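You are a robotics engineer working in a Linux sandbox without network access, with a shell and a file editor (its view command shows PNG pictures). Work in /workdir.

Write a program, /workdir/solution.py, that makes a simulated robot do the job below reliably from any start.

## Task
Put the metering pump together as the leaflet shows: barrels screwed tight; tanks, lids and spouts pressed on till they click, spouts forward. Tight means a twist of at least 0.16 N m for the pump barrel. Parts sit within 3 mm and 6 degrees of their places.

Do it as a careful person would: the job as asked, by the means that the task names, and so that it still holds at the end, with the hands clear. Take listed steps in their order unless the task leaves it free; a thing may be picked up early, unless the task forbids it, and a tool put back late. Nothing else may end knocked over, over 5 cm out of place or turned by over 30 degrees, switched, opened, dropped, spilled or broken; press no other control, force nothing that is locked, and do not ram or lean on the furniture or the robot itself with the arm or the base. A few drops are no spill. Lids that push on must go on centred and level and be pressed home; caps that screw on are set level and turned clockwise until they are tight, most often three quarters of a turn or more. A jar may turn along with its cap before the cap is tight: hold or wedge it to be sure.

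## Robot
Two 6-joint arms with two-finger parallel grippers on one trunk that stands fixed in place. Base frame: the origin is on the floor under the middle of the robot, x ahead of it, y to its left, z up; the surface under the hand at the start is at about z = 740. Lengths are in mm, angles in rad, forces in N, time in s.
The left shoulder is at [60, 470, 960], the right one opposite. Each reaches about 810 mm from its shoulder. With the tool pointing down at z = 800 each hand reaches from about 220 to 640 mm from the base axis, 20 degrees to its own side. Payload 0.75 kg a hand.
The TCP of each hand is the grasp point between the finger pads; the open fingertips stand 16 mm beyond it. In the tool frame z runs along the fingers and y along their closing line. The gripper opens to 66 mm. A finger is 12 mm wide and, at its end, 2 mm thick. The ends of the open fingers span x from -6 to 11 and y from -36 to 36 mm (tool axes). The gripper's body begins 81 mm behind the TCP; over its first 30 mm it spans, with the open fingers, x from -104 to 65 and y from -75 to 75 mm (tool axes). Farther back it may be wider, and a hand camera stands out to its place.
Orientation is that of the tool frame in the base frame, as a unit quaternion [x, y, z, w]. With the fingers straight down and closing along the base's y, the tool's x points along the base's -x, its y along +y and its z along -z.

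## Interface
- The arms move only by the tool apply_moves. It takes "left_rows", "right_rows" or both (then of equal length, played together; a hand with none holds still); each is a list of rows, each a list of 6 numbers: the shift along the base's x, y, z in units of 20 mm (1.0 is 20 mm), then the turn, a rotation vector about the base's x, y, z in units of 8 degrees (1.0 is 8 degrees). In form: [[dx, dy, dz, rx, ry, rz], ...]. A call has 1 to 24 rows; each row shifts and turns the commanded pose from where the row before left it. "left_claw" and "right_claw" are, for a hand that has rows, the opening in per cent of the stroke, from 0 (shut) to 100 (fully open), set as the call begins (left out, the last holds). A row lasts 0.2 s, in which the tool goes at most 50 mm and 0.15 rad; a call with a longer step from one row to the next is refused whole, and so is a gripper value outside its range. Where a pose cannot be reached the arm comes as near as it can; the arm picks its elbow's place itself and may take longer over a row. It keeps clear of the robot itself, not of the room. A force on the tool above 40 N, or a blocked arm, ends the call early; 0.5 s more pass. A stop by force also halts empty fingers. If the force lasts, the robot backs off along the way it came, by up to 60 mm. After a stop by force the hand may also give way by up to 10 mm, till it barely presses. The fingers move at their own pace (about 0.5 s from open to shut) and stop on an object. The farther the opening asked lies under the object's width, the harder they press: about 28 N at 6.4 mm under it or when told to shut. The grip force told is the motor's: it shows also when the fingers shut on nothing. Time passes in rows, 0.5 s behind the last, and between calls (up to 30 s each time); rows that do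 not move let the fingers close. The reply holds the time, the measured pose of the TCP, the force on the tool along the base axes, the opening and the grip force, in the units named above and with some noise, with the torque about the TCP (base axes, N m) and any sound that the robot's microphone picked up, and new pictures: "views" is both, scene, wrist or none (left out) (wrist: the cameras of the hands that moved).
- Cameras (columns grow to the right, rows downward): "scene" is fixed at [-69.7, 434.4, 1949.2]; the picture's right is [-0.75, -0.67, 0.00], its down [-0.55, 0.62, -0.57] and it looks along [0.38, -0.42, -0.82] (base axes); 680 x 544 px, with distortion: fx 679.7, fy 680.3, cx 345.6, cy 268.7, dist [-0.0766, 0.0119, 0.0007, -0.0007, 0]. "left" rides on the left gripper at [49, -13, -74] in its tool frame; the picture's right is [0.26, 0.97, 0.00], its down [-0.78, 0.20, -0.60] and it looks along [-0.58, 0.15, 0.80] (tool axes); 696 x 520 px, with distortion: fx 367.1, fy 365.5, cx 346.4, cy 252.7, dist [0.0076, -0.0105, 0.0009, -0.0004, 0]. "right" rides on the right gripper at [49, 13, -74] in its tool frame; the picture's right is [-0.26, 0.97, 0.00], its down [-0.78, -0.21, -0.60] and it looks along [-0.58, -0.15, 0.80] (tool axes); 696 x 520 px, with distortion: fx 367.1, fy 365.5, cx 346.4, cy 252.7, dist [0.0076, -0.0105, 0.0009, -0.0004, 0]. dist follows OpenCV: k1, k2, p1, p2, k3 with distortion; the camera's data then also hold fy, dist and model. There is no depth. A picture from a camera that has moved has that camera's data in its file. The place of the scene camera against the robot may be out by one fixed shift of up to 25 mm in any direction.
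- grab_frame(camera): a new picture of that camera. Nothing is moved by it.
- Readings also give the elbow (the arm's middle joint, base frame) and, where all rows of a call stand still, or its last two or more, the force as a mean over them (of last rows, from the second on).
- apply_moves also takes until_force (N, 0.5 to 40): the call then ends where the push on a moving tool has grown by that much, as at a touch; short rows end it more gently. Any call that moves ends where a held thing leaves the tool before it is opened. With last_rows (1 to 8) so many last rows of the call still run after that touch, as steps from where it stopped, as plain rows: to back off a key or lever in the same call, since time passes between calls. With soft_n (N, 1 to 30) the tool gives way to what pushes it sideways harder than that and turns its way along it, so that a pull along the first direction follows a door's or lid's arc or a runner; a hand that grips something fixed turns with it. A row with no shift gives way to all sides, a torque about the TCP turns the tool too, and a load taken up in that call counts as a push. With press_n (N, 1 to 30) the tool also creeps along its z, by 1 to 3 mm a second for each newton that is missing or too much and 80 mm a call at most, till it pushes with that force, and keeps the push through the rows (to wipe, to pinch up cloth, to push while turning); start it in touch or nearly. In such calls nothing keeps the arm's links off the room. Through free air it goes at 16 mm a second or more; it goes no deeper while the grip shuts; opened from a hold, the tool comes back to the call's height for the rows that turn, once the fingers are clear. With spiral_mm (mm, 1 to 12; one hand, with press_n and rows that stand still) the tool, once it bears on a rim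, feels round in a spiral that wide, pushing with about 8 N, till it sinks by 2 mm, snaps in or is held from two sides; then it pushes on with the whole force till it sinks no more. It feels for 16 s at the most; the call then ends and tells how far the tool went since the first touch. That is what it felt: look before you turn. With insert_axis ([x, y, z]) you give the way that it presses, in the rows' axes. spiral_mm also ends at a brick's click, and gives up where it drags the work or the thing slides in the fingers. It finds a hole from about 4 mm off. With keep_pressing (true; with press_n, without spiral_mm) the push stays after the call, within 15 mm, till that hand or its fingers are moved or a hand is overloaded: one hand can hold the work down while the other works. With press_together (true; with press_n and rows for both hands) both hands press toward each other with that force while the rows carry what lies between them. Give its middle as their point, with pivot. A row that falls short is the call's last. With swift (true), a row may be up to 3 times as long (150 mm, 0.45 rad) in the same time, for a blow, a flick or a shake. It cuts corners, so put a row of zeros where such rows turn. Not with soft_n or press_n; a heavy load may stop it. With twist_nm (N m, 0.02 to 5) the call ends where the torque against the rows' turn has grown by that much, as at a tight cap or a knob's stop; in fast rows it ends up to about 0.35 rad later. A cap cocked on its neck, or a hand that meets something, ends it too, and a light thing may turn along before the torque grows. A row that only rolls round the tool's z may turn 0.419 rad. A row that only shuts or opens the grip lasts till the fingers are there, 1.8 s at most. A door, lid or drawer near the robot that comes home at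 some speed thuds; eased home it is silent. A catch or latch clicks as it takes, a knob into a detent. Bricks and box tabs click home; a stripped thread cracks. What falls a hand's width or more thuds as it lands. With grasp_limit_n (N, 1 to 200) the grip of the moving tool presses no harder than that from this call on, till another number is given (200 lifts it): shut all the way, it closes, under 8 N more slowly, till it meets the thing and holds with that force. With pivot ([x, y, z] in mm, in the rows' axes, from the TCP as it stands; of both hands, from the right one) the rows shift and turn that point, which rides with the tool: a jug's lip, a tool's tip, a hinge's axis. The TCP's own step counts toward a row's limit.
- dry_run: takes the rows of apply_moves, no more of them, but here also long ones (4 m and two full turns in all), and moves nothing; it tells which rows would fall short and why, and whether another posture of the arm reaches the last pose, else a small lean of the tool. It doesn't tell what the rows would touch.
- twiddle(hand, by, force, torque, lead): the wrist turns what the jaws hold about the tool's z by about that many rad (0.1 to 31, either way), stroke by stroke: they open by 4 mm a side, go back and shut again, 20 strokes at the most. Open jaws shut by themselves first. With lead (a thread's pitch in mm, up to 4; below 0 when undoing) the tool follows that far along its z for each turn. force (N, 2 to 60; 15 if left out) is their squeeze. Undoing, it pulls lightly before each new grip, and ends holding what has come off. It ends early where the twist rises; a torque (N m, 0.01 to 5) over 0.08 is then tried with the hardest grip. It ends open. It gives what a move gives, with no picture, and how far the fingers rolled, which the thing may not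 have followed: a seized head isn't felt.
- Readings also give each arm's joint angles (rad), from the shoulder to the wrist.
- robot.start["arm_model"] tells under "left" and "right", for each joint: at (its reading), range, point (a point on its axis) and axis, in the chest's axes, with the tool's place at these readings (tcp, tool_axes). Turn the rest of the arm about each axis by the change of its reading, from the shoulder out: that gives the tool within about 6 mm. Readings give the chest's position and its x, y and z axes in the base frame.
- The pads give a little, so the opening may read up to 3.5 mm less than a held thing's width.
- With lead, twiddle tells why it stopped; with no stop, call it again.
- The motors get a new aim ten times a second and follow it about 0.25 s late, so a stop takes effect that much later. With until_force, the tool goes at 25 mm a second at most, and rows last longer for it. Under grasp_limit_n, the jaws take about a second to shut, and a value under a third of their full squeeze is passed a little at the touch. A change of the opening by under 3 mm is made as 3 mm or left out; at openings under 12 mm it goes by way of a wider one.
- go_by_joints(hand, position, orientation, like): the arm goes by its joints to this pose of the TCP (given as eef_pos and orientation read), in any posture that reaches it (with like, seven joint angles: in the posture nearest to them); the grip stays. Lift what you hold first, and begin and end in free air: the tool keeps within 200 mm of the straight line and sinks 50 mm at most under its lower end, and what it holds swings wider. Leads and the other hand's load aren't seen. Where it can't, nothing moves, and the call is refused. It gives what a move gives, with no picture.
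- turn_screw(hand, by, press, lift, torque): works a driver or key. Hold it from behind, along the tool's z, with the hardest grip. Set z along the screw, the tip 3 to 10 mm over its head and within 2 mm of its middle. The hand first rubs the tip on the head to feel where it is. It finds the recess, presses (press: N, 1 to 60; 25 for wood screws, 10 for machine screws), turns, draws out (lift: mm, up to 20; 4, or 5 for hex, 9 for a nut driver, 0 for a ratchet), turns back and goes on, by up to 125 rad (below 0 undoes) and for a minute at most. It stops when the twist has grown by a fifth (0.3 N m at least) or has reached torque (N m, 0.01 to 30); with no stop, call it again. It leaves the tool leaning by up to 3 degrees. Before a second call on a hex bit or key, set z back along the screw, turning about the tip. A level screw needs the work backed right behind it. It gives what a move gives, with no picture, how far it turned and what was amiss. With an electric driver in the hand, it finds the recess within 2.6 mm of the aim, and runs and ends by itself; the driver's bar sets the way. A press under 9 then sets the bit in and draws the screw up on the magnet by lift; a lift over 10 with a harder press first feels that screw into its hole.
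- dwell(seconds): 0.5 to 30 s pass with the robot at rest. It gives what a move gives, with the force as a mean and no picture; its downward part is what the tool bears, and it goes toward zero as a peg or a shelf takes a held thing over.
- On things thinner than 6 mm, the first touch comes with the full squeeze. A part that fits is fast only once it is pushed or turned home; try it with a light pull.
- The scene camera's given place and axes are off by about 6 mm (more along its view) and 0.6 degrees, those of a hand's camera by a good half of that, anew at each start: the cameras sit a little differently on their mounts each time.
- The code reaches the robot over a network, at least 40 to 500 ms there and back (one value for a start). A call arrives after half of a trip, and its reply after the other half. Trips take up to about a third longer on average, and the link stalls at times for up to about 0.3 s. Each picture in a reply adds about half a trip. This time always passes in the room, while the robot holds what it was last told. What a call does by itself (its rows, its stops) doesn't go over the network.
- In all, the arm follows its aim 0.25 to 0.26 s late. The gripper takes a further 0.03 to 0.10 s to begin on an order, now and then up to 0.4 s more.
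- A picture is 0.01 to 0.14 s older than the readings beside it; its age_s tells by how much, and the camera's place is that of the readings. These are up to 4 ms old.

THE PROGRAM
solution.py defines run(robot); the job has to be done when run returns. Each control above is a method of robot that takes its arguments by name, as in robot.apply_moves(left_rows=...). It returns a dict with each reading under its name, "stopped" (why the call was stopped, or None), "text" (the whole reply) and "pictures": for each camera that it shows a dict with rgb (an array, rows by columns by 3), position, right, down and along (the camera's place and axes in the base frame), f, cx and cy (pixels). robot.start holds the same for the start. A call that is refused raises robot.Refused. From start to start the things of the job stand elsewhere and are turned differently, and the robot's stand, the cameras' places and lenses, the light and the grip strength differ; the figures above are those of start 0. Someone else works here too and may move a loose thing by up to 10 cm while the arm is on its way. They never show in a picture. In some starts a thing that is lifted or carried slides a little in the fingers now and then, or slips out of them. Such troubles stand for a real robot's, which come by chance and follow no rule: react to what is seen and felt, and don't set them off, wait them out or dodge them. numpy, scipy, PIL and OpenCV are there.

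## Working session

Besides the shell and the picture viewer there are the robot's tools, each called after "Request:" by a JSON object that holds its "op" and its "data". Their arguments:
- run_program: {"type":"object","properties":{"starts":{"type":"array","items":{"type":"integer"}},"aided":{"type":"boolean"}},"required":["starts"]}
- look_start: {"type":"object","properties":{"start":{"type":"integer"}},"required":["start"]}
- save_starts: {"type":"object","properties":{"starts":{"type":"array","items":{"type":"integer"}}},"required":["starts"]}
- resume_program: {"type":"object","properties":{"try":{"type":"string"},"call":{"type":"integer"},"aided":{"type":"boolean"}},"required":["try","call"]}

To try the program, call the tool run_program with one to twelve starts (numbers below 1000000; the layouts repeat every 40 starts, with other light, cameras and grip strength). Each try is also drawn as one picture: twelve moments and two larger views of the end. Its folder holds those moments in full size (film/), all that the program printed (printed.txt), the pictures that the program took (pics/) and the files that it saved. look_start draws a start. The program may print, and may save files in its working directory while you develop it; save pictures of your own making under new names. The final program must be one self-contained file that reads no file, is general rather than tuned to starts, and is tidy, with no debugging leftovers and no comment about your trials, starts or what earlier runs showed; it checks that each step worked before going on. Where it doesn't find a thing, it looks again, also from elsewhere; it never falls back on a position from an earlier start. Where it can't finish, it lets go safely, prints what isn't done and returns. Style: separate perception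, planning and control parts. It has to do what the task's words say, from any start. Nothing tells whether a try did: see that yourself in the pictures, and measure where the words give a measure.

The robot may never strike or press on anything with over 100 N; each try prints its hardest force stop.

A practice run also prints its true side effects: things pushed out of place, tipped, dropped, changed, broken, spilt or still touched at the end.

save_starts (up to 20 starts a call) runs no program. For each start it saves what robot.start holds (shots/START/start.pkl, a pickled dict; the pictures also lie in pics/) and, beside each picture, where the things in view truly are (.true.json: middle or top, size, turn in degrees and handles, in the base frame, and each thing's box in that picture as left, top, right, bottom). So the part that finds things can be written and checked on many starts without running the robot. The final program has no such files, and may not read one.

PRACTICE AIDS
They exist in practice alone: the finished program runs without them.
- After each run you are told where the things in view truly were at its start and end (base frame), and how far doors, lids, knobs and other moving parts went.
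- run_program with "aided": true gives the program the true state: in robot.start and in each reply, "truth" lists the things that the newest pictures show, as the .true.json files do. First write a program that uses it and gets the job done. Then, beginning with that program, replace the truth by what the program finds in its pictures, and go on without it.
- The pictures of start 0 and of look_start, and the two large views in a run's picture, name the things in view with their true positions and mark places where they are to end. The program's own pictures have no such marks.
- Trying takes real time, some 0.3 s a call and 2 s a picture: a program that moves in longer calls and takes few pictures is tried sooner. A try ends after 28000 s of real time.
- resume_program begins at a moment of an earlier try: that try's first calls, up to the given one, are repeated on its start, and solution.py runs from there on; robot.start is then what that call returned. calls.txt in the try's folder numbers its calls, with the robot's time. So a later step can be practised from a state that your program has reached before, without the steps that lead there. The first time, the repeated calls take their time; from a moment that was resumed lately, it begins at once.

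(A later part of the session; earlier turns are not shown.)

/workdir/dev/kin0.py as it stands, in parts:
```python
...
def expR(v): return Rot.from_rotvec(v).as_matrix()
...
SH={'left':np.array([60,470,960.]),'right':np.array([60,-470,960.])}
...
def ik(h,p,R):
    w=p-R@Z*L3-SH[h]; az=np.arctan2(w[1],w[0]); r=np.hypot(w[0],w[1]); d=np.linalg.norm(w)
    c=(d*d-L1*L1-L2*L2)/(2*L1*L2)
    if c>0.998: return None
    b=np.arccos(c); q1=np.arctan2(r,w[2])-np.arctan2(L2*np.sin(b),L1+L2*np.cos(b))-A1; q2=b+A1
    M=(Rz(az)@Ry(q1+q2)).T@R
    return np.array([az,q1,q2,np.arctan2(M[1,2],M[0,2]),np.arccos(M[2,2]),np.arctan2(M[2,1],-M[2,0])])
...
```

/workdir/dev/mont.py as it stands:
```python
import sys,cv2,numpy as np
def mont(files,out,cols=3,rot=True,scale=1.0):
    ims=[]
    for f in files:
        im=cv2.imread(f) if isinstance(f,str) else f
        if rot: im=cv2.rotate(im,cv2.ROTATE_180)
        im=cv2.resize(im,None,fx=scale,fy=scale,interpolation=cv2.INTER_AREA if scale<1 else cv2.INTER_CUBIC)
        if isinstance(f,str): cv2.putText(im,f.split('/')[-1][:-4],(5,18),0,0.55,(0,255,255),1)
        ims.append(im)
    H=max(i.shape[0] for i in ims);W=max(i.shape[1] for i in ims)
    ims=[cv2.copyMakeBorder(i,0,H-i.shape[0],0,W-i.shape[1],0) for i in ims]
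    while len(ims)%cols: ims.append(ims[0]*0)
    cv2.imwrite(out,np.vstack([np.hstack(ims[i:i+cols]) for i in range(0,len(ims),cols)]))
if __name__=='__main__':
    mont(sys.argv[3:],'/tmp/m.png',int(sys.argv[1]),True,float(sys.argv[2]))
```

Request:
{"op": "run_program", "data": {"starts": [3]}}

```text
start 3: the program ran to its end; ended at 17 s after 9 calls; force stops 0; side effects: none; picture: runs/007_start3/film.png
truly, at the start (base frame, mm): strainer middle [563.0, -119.0, 767.0], turned -152.0 degrees; piston middle [420.0, -150.0, 795.0], turned 90.0 degrees; strainer middle [564.0, -89.0, 767.0], turned -45.0 degrees; piston middle [420.0, -210.0, 795.0], turned 90.0 degrees; yoke middle [485.0, 374.0, 770.0], turned -95.0 degrees; resin tank middle [610.0, 260.0, 797.0], turned -90.0 degrees; tank lid middle [599.0, 380.0, 759.0], turned -112.0 degrees; pump barrel middle [407.0, 228.0, 779.0], turned 157.0 degrees; spout middle [694.0, 423.0, 785.0], turned 114.0 degrees; hardener tank middle [482.0, -219.0, 797.0], turned -51.0 degrees; tank lid middle [565.0, -262.0, 759.0], turned -152.0 degrees; pump barrel middle [486.0, -336.0, 779.0], turned -78.0 degrees; spout middle [402.0, 428.0, 785.0], turned -122.0 degrees; pump base middle [485.0, 50.0, 770.0], turned -90.0 degrees; green carrying board middle [520.0, 50.0, 751.0], turned -90.0 degrees
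truly, at the end (base frame, mm): strainer middle [563.0, -119.0, 767.0], turned -152.0 degrees; strainer middle [564.0, -89.0, 767.0], turned -45.0 degrees; yoke middle [485.0, 374.0, 770.0], turned -95.0 degrees; resin tank middle [610.0, 260.0, 797.0], turned -90.0 degrees; tank lid middle [599.0, 380.0, 759.0], turned -112.0 degrees; pump barrel middle [407.0, 228.0, 779.0], turned 157.0 degrees; spout middle [694.0, 423.0, 785.0], turned 114.0 degrees; hardener tank middle [482.0, -219.0, 797.0], turned -51.0 degrees; tank lid middle [565.0, -262.0, 759.0], turned -152.0 degrees; pump barrel middle [486.0, -336.0, 779.0], turned -78.0 degrees; spout middle [402.0, 428.0, 785.0], turned -122.0 degrees; pump base middle [485.0, 50.0, 770.0], turned -90.0 degrees; green carrying board middle [520.0, 50.0, 751.0], turned -90.0 degrees
GO  left [ 450.  330. 1030.] 8 t 2.3 err [-1.5 -1.6 -4.6] [ 0.02  1.65 -0.42] F [8.3, -3.0, 2.2] None []
GO  right [ 450. -230. 1030.] 6 t 4.1 err [ 0.4  4.  -7. ] [-0.48  1.55  0.39] F [8.5, 5.8, 1.5] None []
100 65.9 65.9 0.1 5.5
80 52.9 52.9 0.0 7.4
60 39.9 39.9 0.0 9.2
45 30.0 30.0 0.0 11.0
30 19.9 19.9 0.1 12.8
15 10.1 10.1 0.1 14.6
0 0.0 0.0 19.5 16.4
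```

```bash
cd /workdir; python3 - <<'E'
import sys; sys.path.insert(0,'dev')
import cv2,numpy as np
from mont import mont
def g(f): return (255*(cv2.imread(f)/255.)**0.6).astype(np.uint8)
mont([g(f'runs/007_start3/i00{i}_{h}.png') for h in('left','right') for i in (3,5,7)],'/tmp/m.png',3,True,1)
E
```

```text
(no output)
```

View /tmp/m.png

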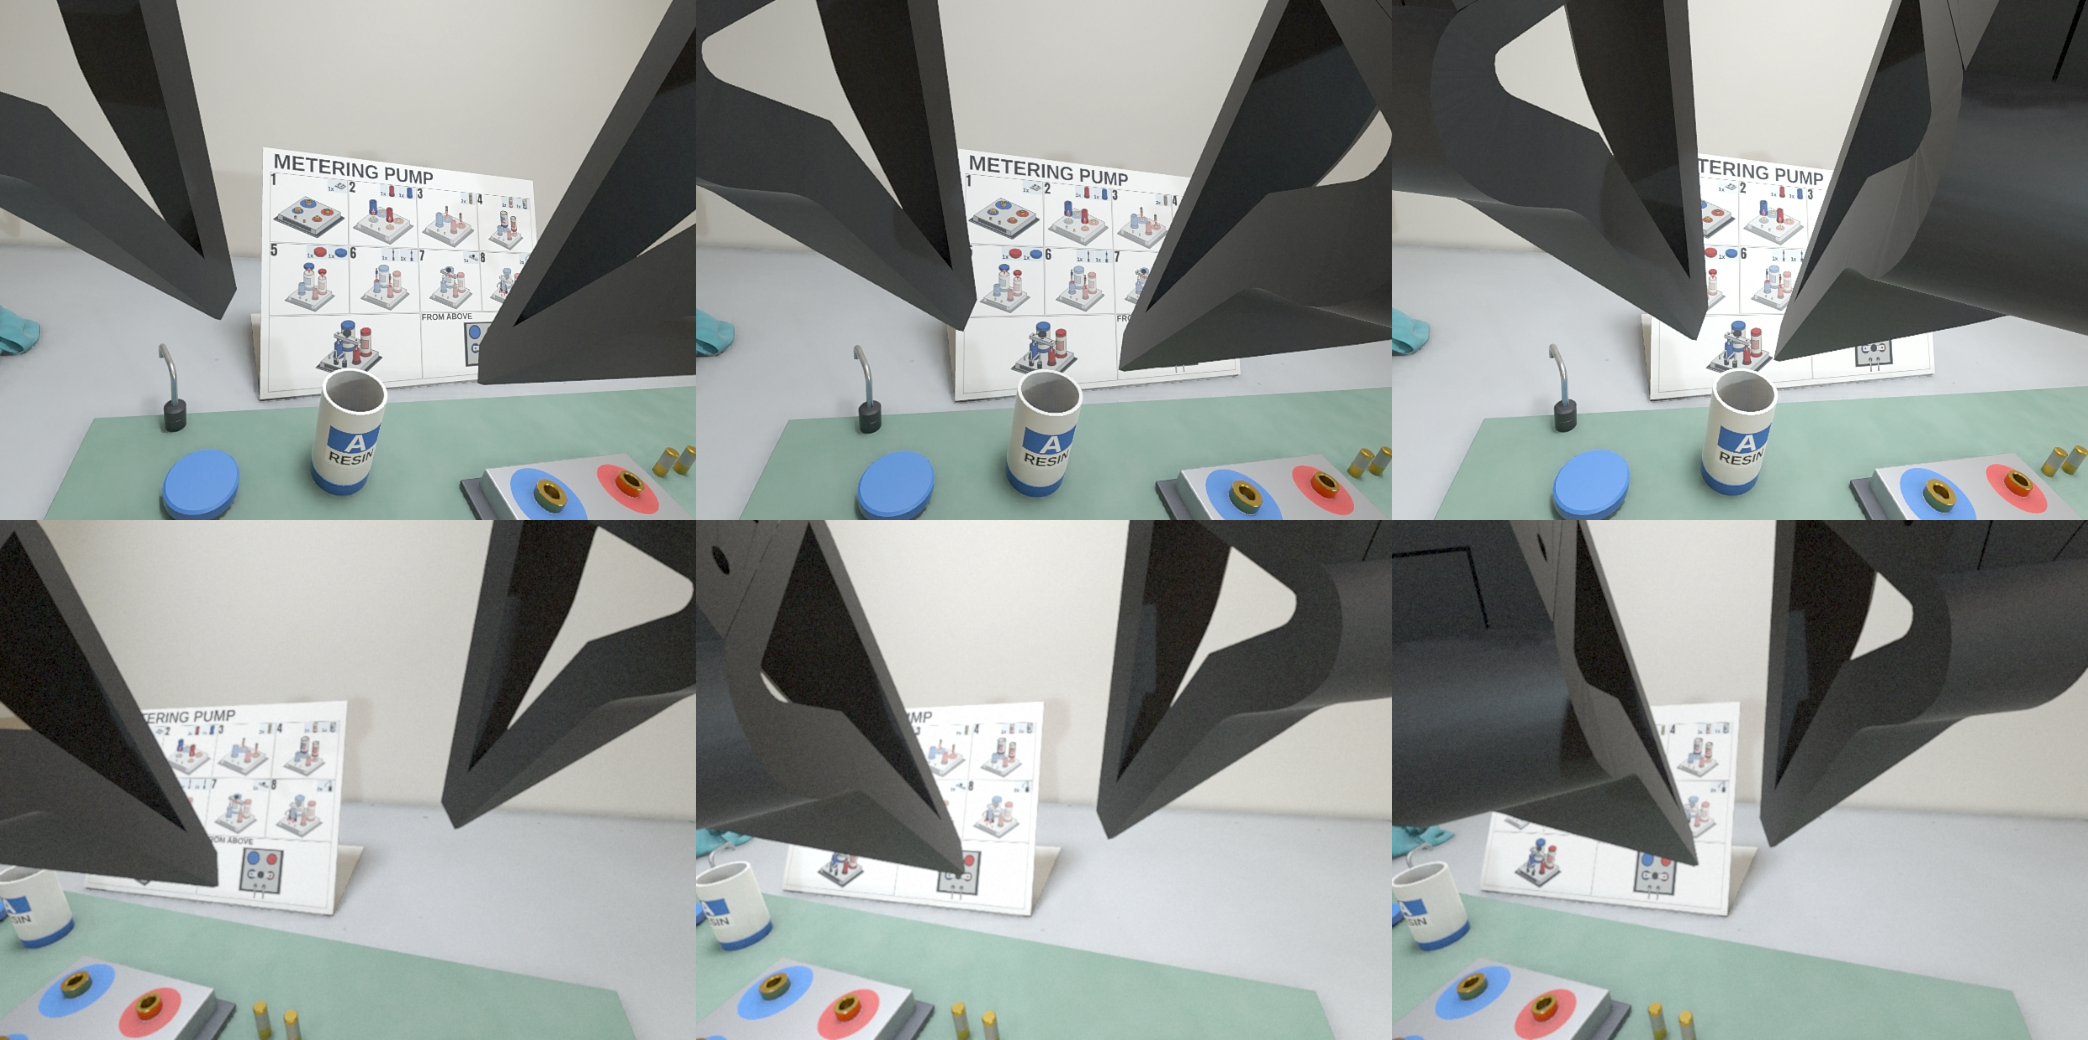

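```bash
cd /workdir; cat > dev/fingfit.py <<'E'
import sys; sys.path.insert(0,'dev')
from kin0 import *
import cv2
from scipy.optimize import least_squares
from mont import mont
log=pickle.load(open('runs/007_start3/log.pkl','rb'))
NOM={}
for h in SH:
    acc=[]
    for k in range(40):
        st=pickle.load(open(f'shots/{k}/start.pkl','rb')); pic=st['pictures'][h]
        pm,Rm=np.array(st[h+'_eef_pos']),Rot.from_quat(st[h+'_orientation']).as_matrix()
        acc.append(np.c_[Rm.T@(pic['position']-pm),Rm.T@np.array([pic['right'],pic['down'],pic['along']]).T])
    m=np.mean(acc,0); NOM[h]=(m[:,0],Rot.from_matrix(m[:,1:]).as_matrix()); print(h,m[:,0],np.std(acc,0)[:,0],Rot.from_matrix(m[:,1:]).as_rotvec().round(4).tolist())
F=np.array([367.1,365.5]);C=np.array([346.4,252.7])
def proj(P,h,off):
    c,R=NOM[h]; Q=(P-c-off[:3])@(expR(off[3:])@R); return Q[:,:2]/np.maximum(Q[:,2:],1)*F+C
data=[]
K=np.array([[F[0],0,C[0]],[0,F[1],C[1]],[0,0,1]]);D=np.array([0.0076,-0.0105,0.0009,-0.0004,0])
for r in log:
    if r['tag']!='w': continue
    for h in SH:
        im=cv2.imread('runs/007_start3/'+r['pics'][h]['file']); g=cv2.GaussianBlur(im.max(2),(0,0),0.7)
        m=(g<135).astype(np.uint8); n,l,st,_=cv2.connectedComponentsWithStats(cv2.morphologyEx(m,cv2.MORPH_OPEN,np.ones((3,3))))
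        m=np.isin(l,[i for i in range(1,n) if st[i,4]>15000]).astype(np.uint8)
        n,l,st,_=cv2.connectedComponentsWithStats(1-m); bg=l==1+np.argmax(st[1:,4])
        e=bg&(cv2.dilate((~bg).astype(np.uint8),np.array([[0,1,0],[1,1,1],[0,1,0]],np.uint8))>0)
        v,u=np.nonzero(e); uv=np.c_[u,v][::4].astype(float)
        data.append((h,r[h+'_gripper_width'],cv2.undistortPoints(uv[:,None],K,D,P=K)[:,0],im))
def hulls(x):
    xn,xf,t,xk,zk,xk2,yk2,zk2,xb,Y,x3,z3,x4,z4,x5,z5,x6,z6=x
    A=[(xn,0,16),(xf,0,16),(xn,t,16),(xf,t,16),(xk,0,zk),(xk2,yk2,-25),(xb,0,-60),(-10,yk2,-25),(0,0,-60)]
    B=[(a,y,b) for a,b in((xk,zk),(x3,z3),(x4,z4),(x5,z5),(x6,z6),(0,-75)) for y in(0,Y)]
    return [np.array(A,float),np.array(B,float)]
def polys(x,h,w,off):
    return [cv2.convexHull(proj((H+[0,w/2,0])*[1,s,1],h,off).astype(np.float32),returnPoints=False).ravel().tolist() and proj((H+[0,w/2,0])*[1,s,1],h,off)[cv2.convexHull(proj((H+[0,w/2,0])*[1,s,1],h,off).astype(np.float32),returnPoints=False).ravel()] for H in hulls(x) for s in(1,-1)]
def sd(P,uv):
    e=np.roll(P,-1,0)-P; n=np.c_[e[:,1],-e[:,0]]/(np.linalg.norm(e,axis=1)[:,None]+1e-9)
    return ((uv[:,None]-P)*n).sum(2).max(1)
def res(x):
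    out=[]
    for h,w,uv,_ in data:
        off=x[18:24] if h=='left' else x[24:30]
        out.append(np.min([sd(P,uv) for P in polys(x[:18],h,w,off)],0)-0.5)
    return np.r_[np.concatenate(out),(x[:18]-x0[:18])*0.1,x[18:]*np.tile([.5,.5,.5,300,300,300],2)]
x0=np.r_[6,-3,1,18,-28,22,18,0,-20,20,22,-36,28,-46,30,-54,24,-64,np.zeros(12)]
x=x0
for fs in (20,5,1):
    s=least_squares(res,x,loss='soft_l1',f_scale=fs,x_scale=np.r_[np.ones(18),np.tile([1,1,1,.01,.01,.01],2)],diff_step=None); x=s.x; print(np.median(np.abs(s.fun)),np.percentile(np.abs(s.fun),90),x)
ims=[]
for h,w,uv,im in [data[i] for i in (0,4,8,1,7,11)]:
    im=(255*(im/255.)**.6).astype(np.uint8)
    for P in polys(x[:18],h,w,x[18:24] if h=='left' else x[24:30]): cv2.polylines(im,[np.clip(P,-3000,3000).astype(np.int32)],True,(0,0,255),1)
    ims.append(im)
mont(ims,'/tmp/m.png',3,True,0.9)
print([H.round(1).tolist() for H in hulls(x[:18])])
E
python3 dev/fingfit.py
```

```text
left [ 48.46 -12.87 -73.33] [0.38 0.32 0.48] [-0.5439, -0.4181, 1.2641]
right [ 48.36  12.82 -73.77] [0.77 0.73 0.14] [-0.448, -0.5828, 1.7593]
7.539412766712566 21.56934134111828 [ 94.73  60.73  -5.04  28.7   -0.73  27.38   4.84  -0.   -16.28  17.92  22.01 -36.     8.54 -57.92  21.49 -81.43  23.06 -63.93 -21.09  12.58 -27.74   0.11   0.47   0.07 -20.91  -8.58 -28.13  -0.06
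   0.55  -0.02]
6.32364122892914 23.216917860193465 [122.01  72.38  -2.5   35.29  -4.92  15.61   6.55  -0.   -17.29  16.61  22.01 -36.     8.77 -57.77  20.27 -86.59  22.87 -63.7  -23.97  11.83 -30.62   0.1    0.56   0.05 -23.55  -9.29 -31.88  -0.06
   0.63  -0.03]
6.218257186375752 23.83786097244169 [122.7   72.1   -2.1   35.5   -5.3   15.66   6.44  -0.   -17.83  16.26  22.01 -36.     8.78 -57.76  19.98 -87.41  22.87 -63.7  -24.2   11.54 -30.71   0.1    0.57   0.05 -23.73  -9.41 -32.21  -0.06
   0.63  -0.03]
[[[122.7, 0.0, 16.0], [72.1, 0.0, 16.0], [122.7, -2.1, 16.0], [72.1, -2.1, 16.0], [35.5, 0.0, -5.3], [15.7, 6.4, -25.0], [-17.8, 0.0, -60.0], [-10.0, 6.4, -25.0], [0.0, 0.0, -60.0]], [[35.5, 0.0, -5.3], [35.5, 16.3, -5.3], [22.0, 0.0, -36.0], [22.0, 16.3, -36.0], [8.8, 0.0, -57.8], [8.8, 16.3, -57.8], [20.0, 0.0, -87.4], [20.0, 16.3, -87.4], [22.9, 0.0, -63.7], [22.9, 16.3, -63.7], [0.0, 0.0, -75.0], [0.0, 16.3, -75.0]]]
```

View /tmp/m.png

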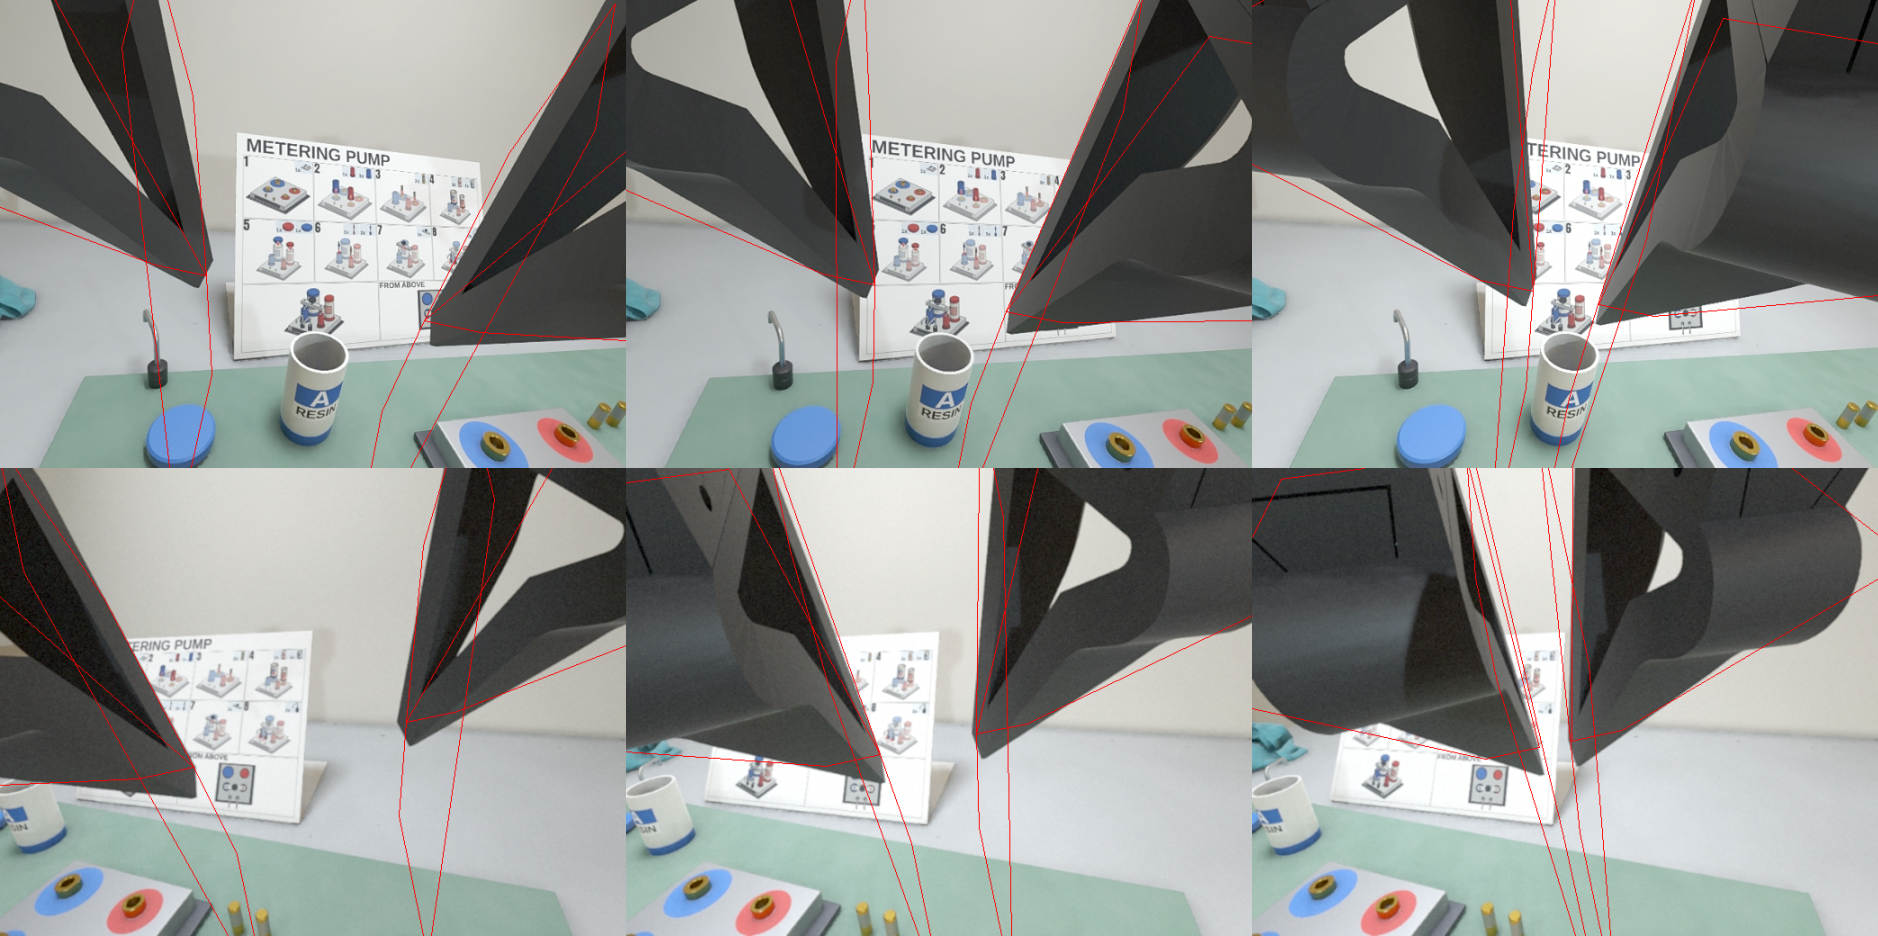

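```bash
cd /workdir; cat > /tmp/t.py <<'E'
import sys; sys.path.insert(0,'dev')
from kin0 import *
from scipy.optimize import least_squares
NOM={'left':(np.array([48.46,-12.87,-73.33]),expR([-0.5439,-0.4181,1.2641])),'right':(np.array([48.36,12.82,-73.77]),expR([-0.448,-0.5828,1.7593]))}
F=np.array([367.1,365.5]);C=np.array([346.4,252.7])
def tri(name,h,obs):
    c,R=NOM[h]
    def res(x):
        o=[]
        for w,s,u,v in obs:
            Q=(np.array([x[0],s*(x[1]+w/2),x[2]])-c-[0,x[3],0])@R; o+=list(Q[:2]/Q[2]*F+C-[695-u%696,519-v%520])
        return o+[x[3]*0.01]
    s=least_squares(res,[0,0,0,0]); print(name,h,s.x,np.abs(s.fun).max().round(1))
W=(65.9,39.9,19.9)
def mk(L,Rr): return [(w,1,*p) for w,p in zip(W,L) if p]+[(w,-1,*p) for w,p in zip(W,Rr) if p]
tri('tipnear','left',mk([(220,319),(963,330),(1698,340)],[(478,384),(1119,370),(1775,360)]))
tri('tipfar','left',mk([(236,290),(976,299),(1706,308)],[(480,353),(1120,337),None]))
tri('apex','left',mk([(204,259),(951,269),(1690,279)],[(514,326),(1148,311),(1794,299)]))
tri('kinkin','left',mk([(40,187),(862,200),(1572,210)],[None,(1255,289),(1847,268)]))
tri('kinkhole','left',mk([(47,107),(830,121),(1599,133)],[None,(1283,191),(1869,175)]))
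tri('tipnear','right',mk([(218,885),(964,874),(1698,864)],[(457,828),(1109,838),(1771,846)]))
tri('tipfar','right',mk([(217,853),None,None],[(442,802),(1097,811),(1760,817)]))
tri('apex','right',mk([(186,832),(938,818),(1680,805)],[(468,772),(1117,782),(1775,790)]))
tri('kinkin','right',mk([(10,815),(857,790),(1635,775)],[(625,705),(1205,716),(1840,724)]))
tri('kinkhole','right',mk([None,(842,712),(1615,695)],[(588,641),(1208,654),(1851,660)]))
E
python3 /tmp/t.py
```

```text
tipnear left [12.67 -0.05 11.6   1.84] 1.4
tipfar left [ 4.04 -0.3  11.01  1.54] 4.5
apex left [ 6.33  1.83 -6.29  1.76] 2.2
kinkin left [ 20.65   6.85 -39.03   2.34] 33.0
kinkhole left [ 15.55   5.64 -48.22   2.82] 4.1
tipnear right [ 5.28  0.25 16.91 -2.89] 0.9
tipfar right [-4.36  0.03 17.16 -2.89] 1.2
apex right [-0.77  1.74 -1.48 -2.99] 4.3
kinkin right [ 21.66   1.35 -43.26  -5.36] 13.2
kinkhole right [  5.09   7.66 -40.15  -1.8 ] 4.2
```

```bash
cd /workdir; python3 - <<'E'
s=open('dev/fingfit.py').read()
a=s.index('def hulls'); b=s.index('ims=[]')
new='''
V0=np.array([(5,0,16),(-4,0,16),(5,1,16),(-4,1,16),(17,7,-36),(17,20,-25),(-20,10,-60),(-12,20,-25),(0,10,-60),
  (17,7,-36),(17,26,-36),(24,9,-48),(24,28,-48),(27,10,-56),(27,29,-56),(24,11,-64),(24,30,-64),(5,11,-75),(5,30,-75),(0,7,-36),(0,26,-36)],float)
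N=V0.size
def hulls(x):
    V=x.reshape(-1,3); return [V[:9],V[9:]]
def polys(x,h,w,off):
    out=[]
    for H in hulls(x):
        for s in (1,-1):
            P=proj((H+[0,w/2,0])*[1,s,1],h,off); out.append(P[cv2.convexHull(P.astype(np.float32),returnPoints=False).ravel()])
    return out
def sd(P,uv):
    e=np.roll(P,-1,0)-P; n=np.c_[e[:,1],-e[:,0]]/(np.linalg.norm(e,axis=1)[:,None]+1e-9)
    return (uv@n.T-(P*n).sum(1)).max(1)
def res(x):
    out=[]
    for h,w,uv,_ in data:
        off=x[N:N+6] if h=='left' else x[N+6:]
        out.append(np.min([sd(P,uv) for P in polys(x[:N],h,w,off)],0)-0.5)
    return np.r_[np.concatenate(out),(x[:N]-x0[:N])*0.3,(x[[2,5,8,11]]-16)*10,(x[0]+x[3]-1)*10,x[N:]*np.tile([.2,.2,.2,300,300,300],2)]
x0=np.r_[V0.ravel(),-7.5,1.8,4.5,0,0,0,0,-2.9,-1,0,0,0]
x=x0
for fs in (5,1):
    s=least_squares(res,x,loss='soft_l1',f_scale=fs,x_scale=np.r_[np.ones(N),np.tile([1,1,1,.01,.01,.01],2)],max_nfev=60); x=s.x; print(np.median(np.abs(s.fun)),np.percentile(np.abs(s.fun),90),x[N:]*np.tile([1,1,1,57,57,57],2))
'''
s=s[:a]+new+s[b:].replace("x[:18]","x[:N]").replace("x[18:24]","x[N:N+6]").replace("x[24:30]","x[N+6:]")
open('dev/fingfit.py','w').write(s)
E
python3 dev/fingfit.py
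```

```text
left [ 48.46 -12.87 -73.33] [0.38 0.32 0.48] [-0.5439, -0.4181, 1.2641]
right [ 48.36  12.82 -73.77] [0.77 0.73 0.14] [-0.448, -0.5828, 1.7593]
3.176140097512331 20.504695426779403 [ -2.19  10.29  -7.34   3.25  -5.14   5.11   2.25  -2.8  -13.83  -0.08  -1.86   0.23]
2.8823239044031004 21.013631601343068 [ -2.72   9.28  -7.68   2.7   -4.73   4.59   2.61  -2.96 -14.52  -0.1   -2.23   0.14]
[[[16.3, -7.0, 74.8], [-14.1, 6.0, 16.0], [-0.7, 1.9, 16.0], [-3.0, 3.1, 16.0], [14.5, 1.9, -36.6], [2.5, 7.7, -31.0], [-24.9, 5.8, -69.3], [-15.1, 16.0, -25.1], [0.0, 10.0, -60.1]], [[18.8, -0.1, -33.4], [11.6, 24.0, -40.1], [23.0, 8.2, -48.4], [21.8, 32.0, -60.7], [25.7, 9.7, -56.5], [21.7, 25.8, -56.9], [24.0, 11.0, -64.0], [18.2, 24.6, -61.6], [5.4, 13.2, -74.5], [21.6, 20.7, -81.0], [2.2, 11.5, -38.0], [0.0, 26.0, -36.0]]]
```

View /tmp/m.png

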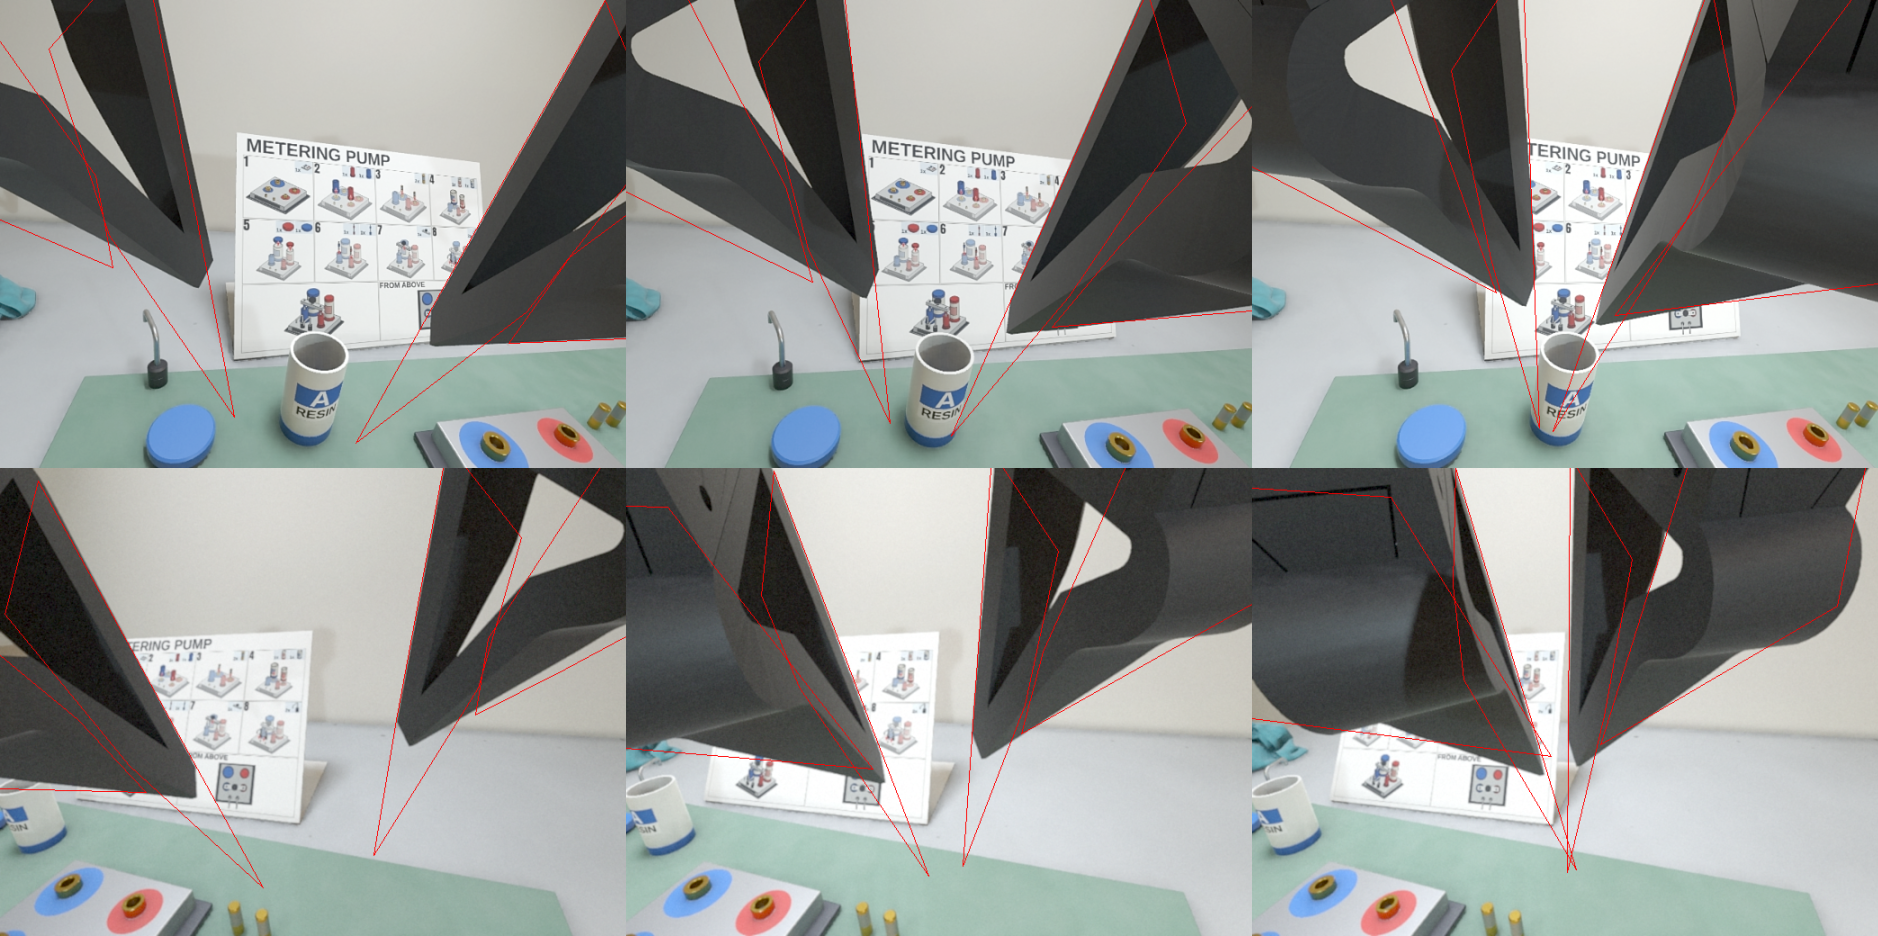

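```bash
cd /workdir; sed -i 's/m=(g<135).astype(np.uint8)/m=((g<100)\&(cv2.GaussianBlur(im.max(2)-im.min(2),(0,0),1)<18)).astype(np.uint8)/' dev/fingfit.py; python3 dev/fingfit.py
```

```text
left [ 48.46 -12.87 -73.33] [0.38 0.32 0.48] [-0.5439, -0.4181, 1.2641]
right [ 48.36  12.82 -73.77] [0.77 0.73 0.14] [-0.448, -0.5828, 1.7593]
0.5110724641598949 2.0912588027030665 [-6.37  2.41  3.23  0.41 -0.25  0.43 -0.18 -2.22 -1.79  0.42  0.45  0.12]
0.3844837550813054 1.7165395937846952 [-6.38  2.21  3.2   0.32 -0.22  0.32  0.02 -2.11 -1.86  0.51  0.31  0.13]
[[[5.7, 0.1, 16.8], [-4.7, 0.2, 15.5], [5.0, 1.0, 16.0], [-4.0, 1.0, 16.0], [17.0, 7.0, -36.0], [16.4, 23.8, -36.4], [-30.7, 7.5, -58.9], [-12.0, 20.0, -25.0], [-0.2, 9.2, -59.4]], [[17.1, 6.3, -39.0], [22.5, 26.0, -43.3], [24.0, 9.0, -48.0], [25.1, 25.0, -47.7], [27.0, 10.0, -56.0], [25.0, 24.9, -54.5], [24.0, 11.0, -64.0], [17.4, 24.6, -62.1], [5.0, 11.0, -75.0], [2.7, 28.3, -72.3], [0.0, 7.0, -36.0], [0.0, 26.0, -36.0]]]
```

View /tmp/m.png

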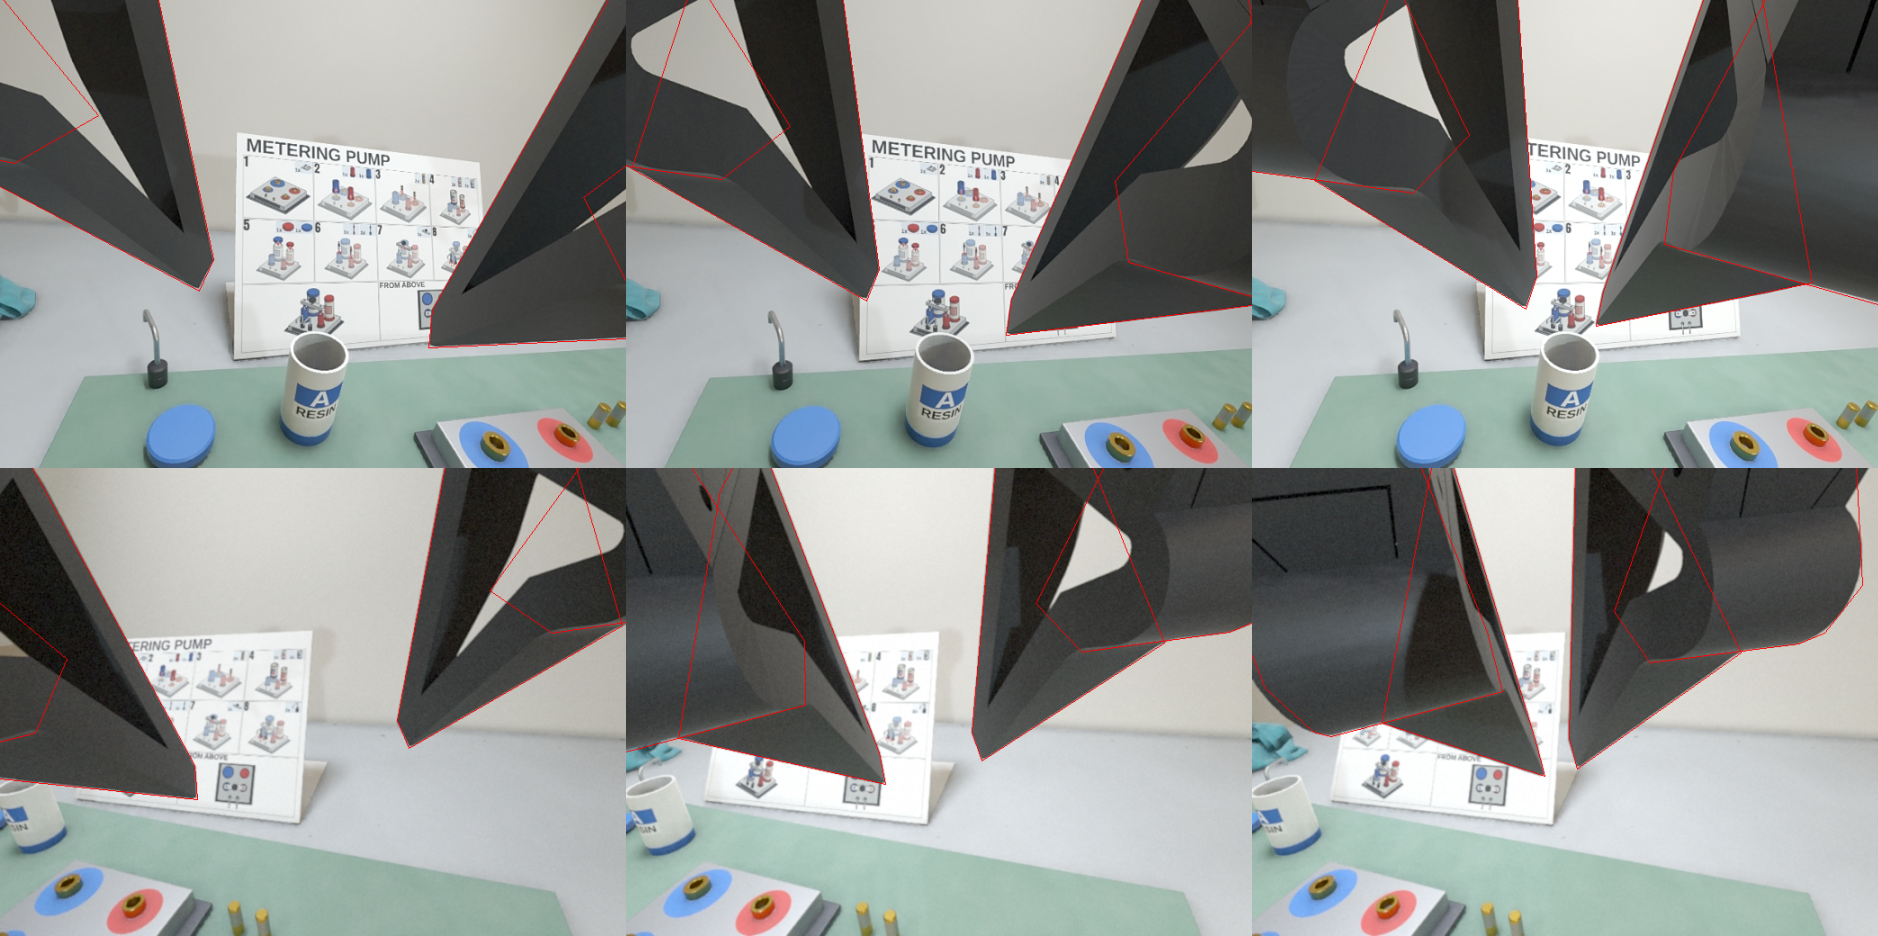

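```bash
cd /workdir
cat > /tmp/t.py <<'E'
import cv2,numpy as np
ps=[]
for s,h in [(0,'right'),(1,'left'),(3,'left'),(4,'right'),(10,'right'),(13,'left'),(15,'left'),(16,'right'),(18,'right'),(25,'left'),(26,'right'),(29,'left')]:
    im=cv2.GaussianBlur(cv2.imread(f'shots/{s}/pics/000_{h}.png').astype(np.float32),(0,0),1.0)
    L=np.log(im+8); a=L[...,2]-L[...,1]; b=L[...,0]-L[...,1]
    m=im.max(2)>45
    x=np.clip(((a[m]+1.5)*110).astype(int),0,379); y=np.clip(((1.0-b[m])*110).astype(int),0,299)
    H=np.zeros((300,380));np.add.at(H,(y,x),1); Cc=np.zeros((300,380,3));np.add.at(Cc,(y,x),im[m])
    col=Cc/np.maximum(H,1)[...,None]; al=np.clip(np.log1p(H)/3,0,1)[...,None]
    p=(col*al+255*(1-al)).astype(np.uint8)
    for t in np.arange(-1.5,2,0.5):
        cv2.line(p,(int((t+1.5)*110),0),(int((t+1.5)*110),300),(200,200,200) if t else (0,0,0),1); cv2.line(p,(0,int((1-t)*110)),(380,int((1-t)*110)),(200,200,200) if t else (0,0,0),1)
    cv2.putText(p,f'{s}{h}',(3,15),0,.5,(0,0,0)); ps.append(p)
cv2.imwrite('/tmp/p.png',np.vstack([np.hstack(ps[i:i+4]) for i in (0,4,8)]))
E
python3 /tmp/t.py
```

```text
(no output)
```

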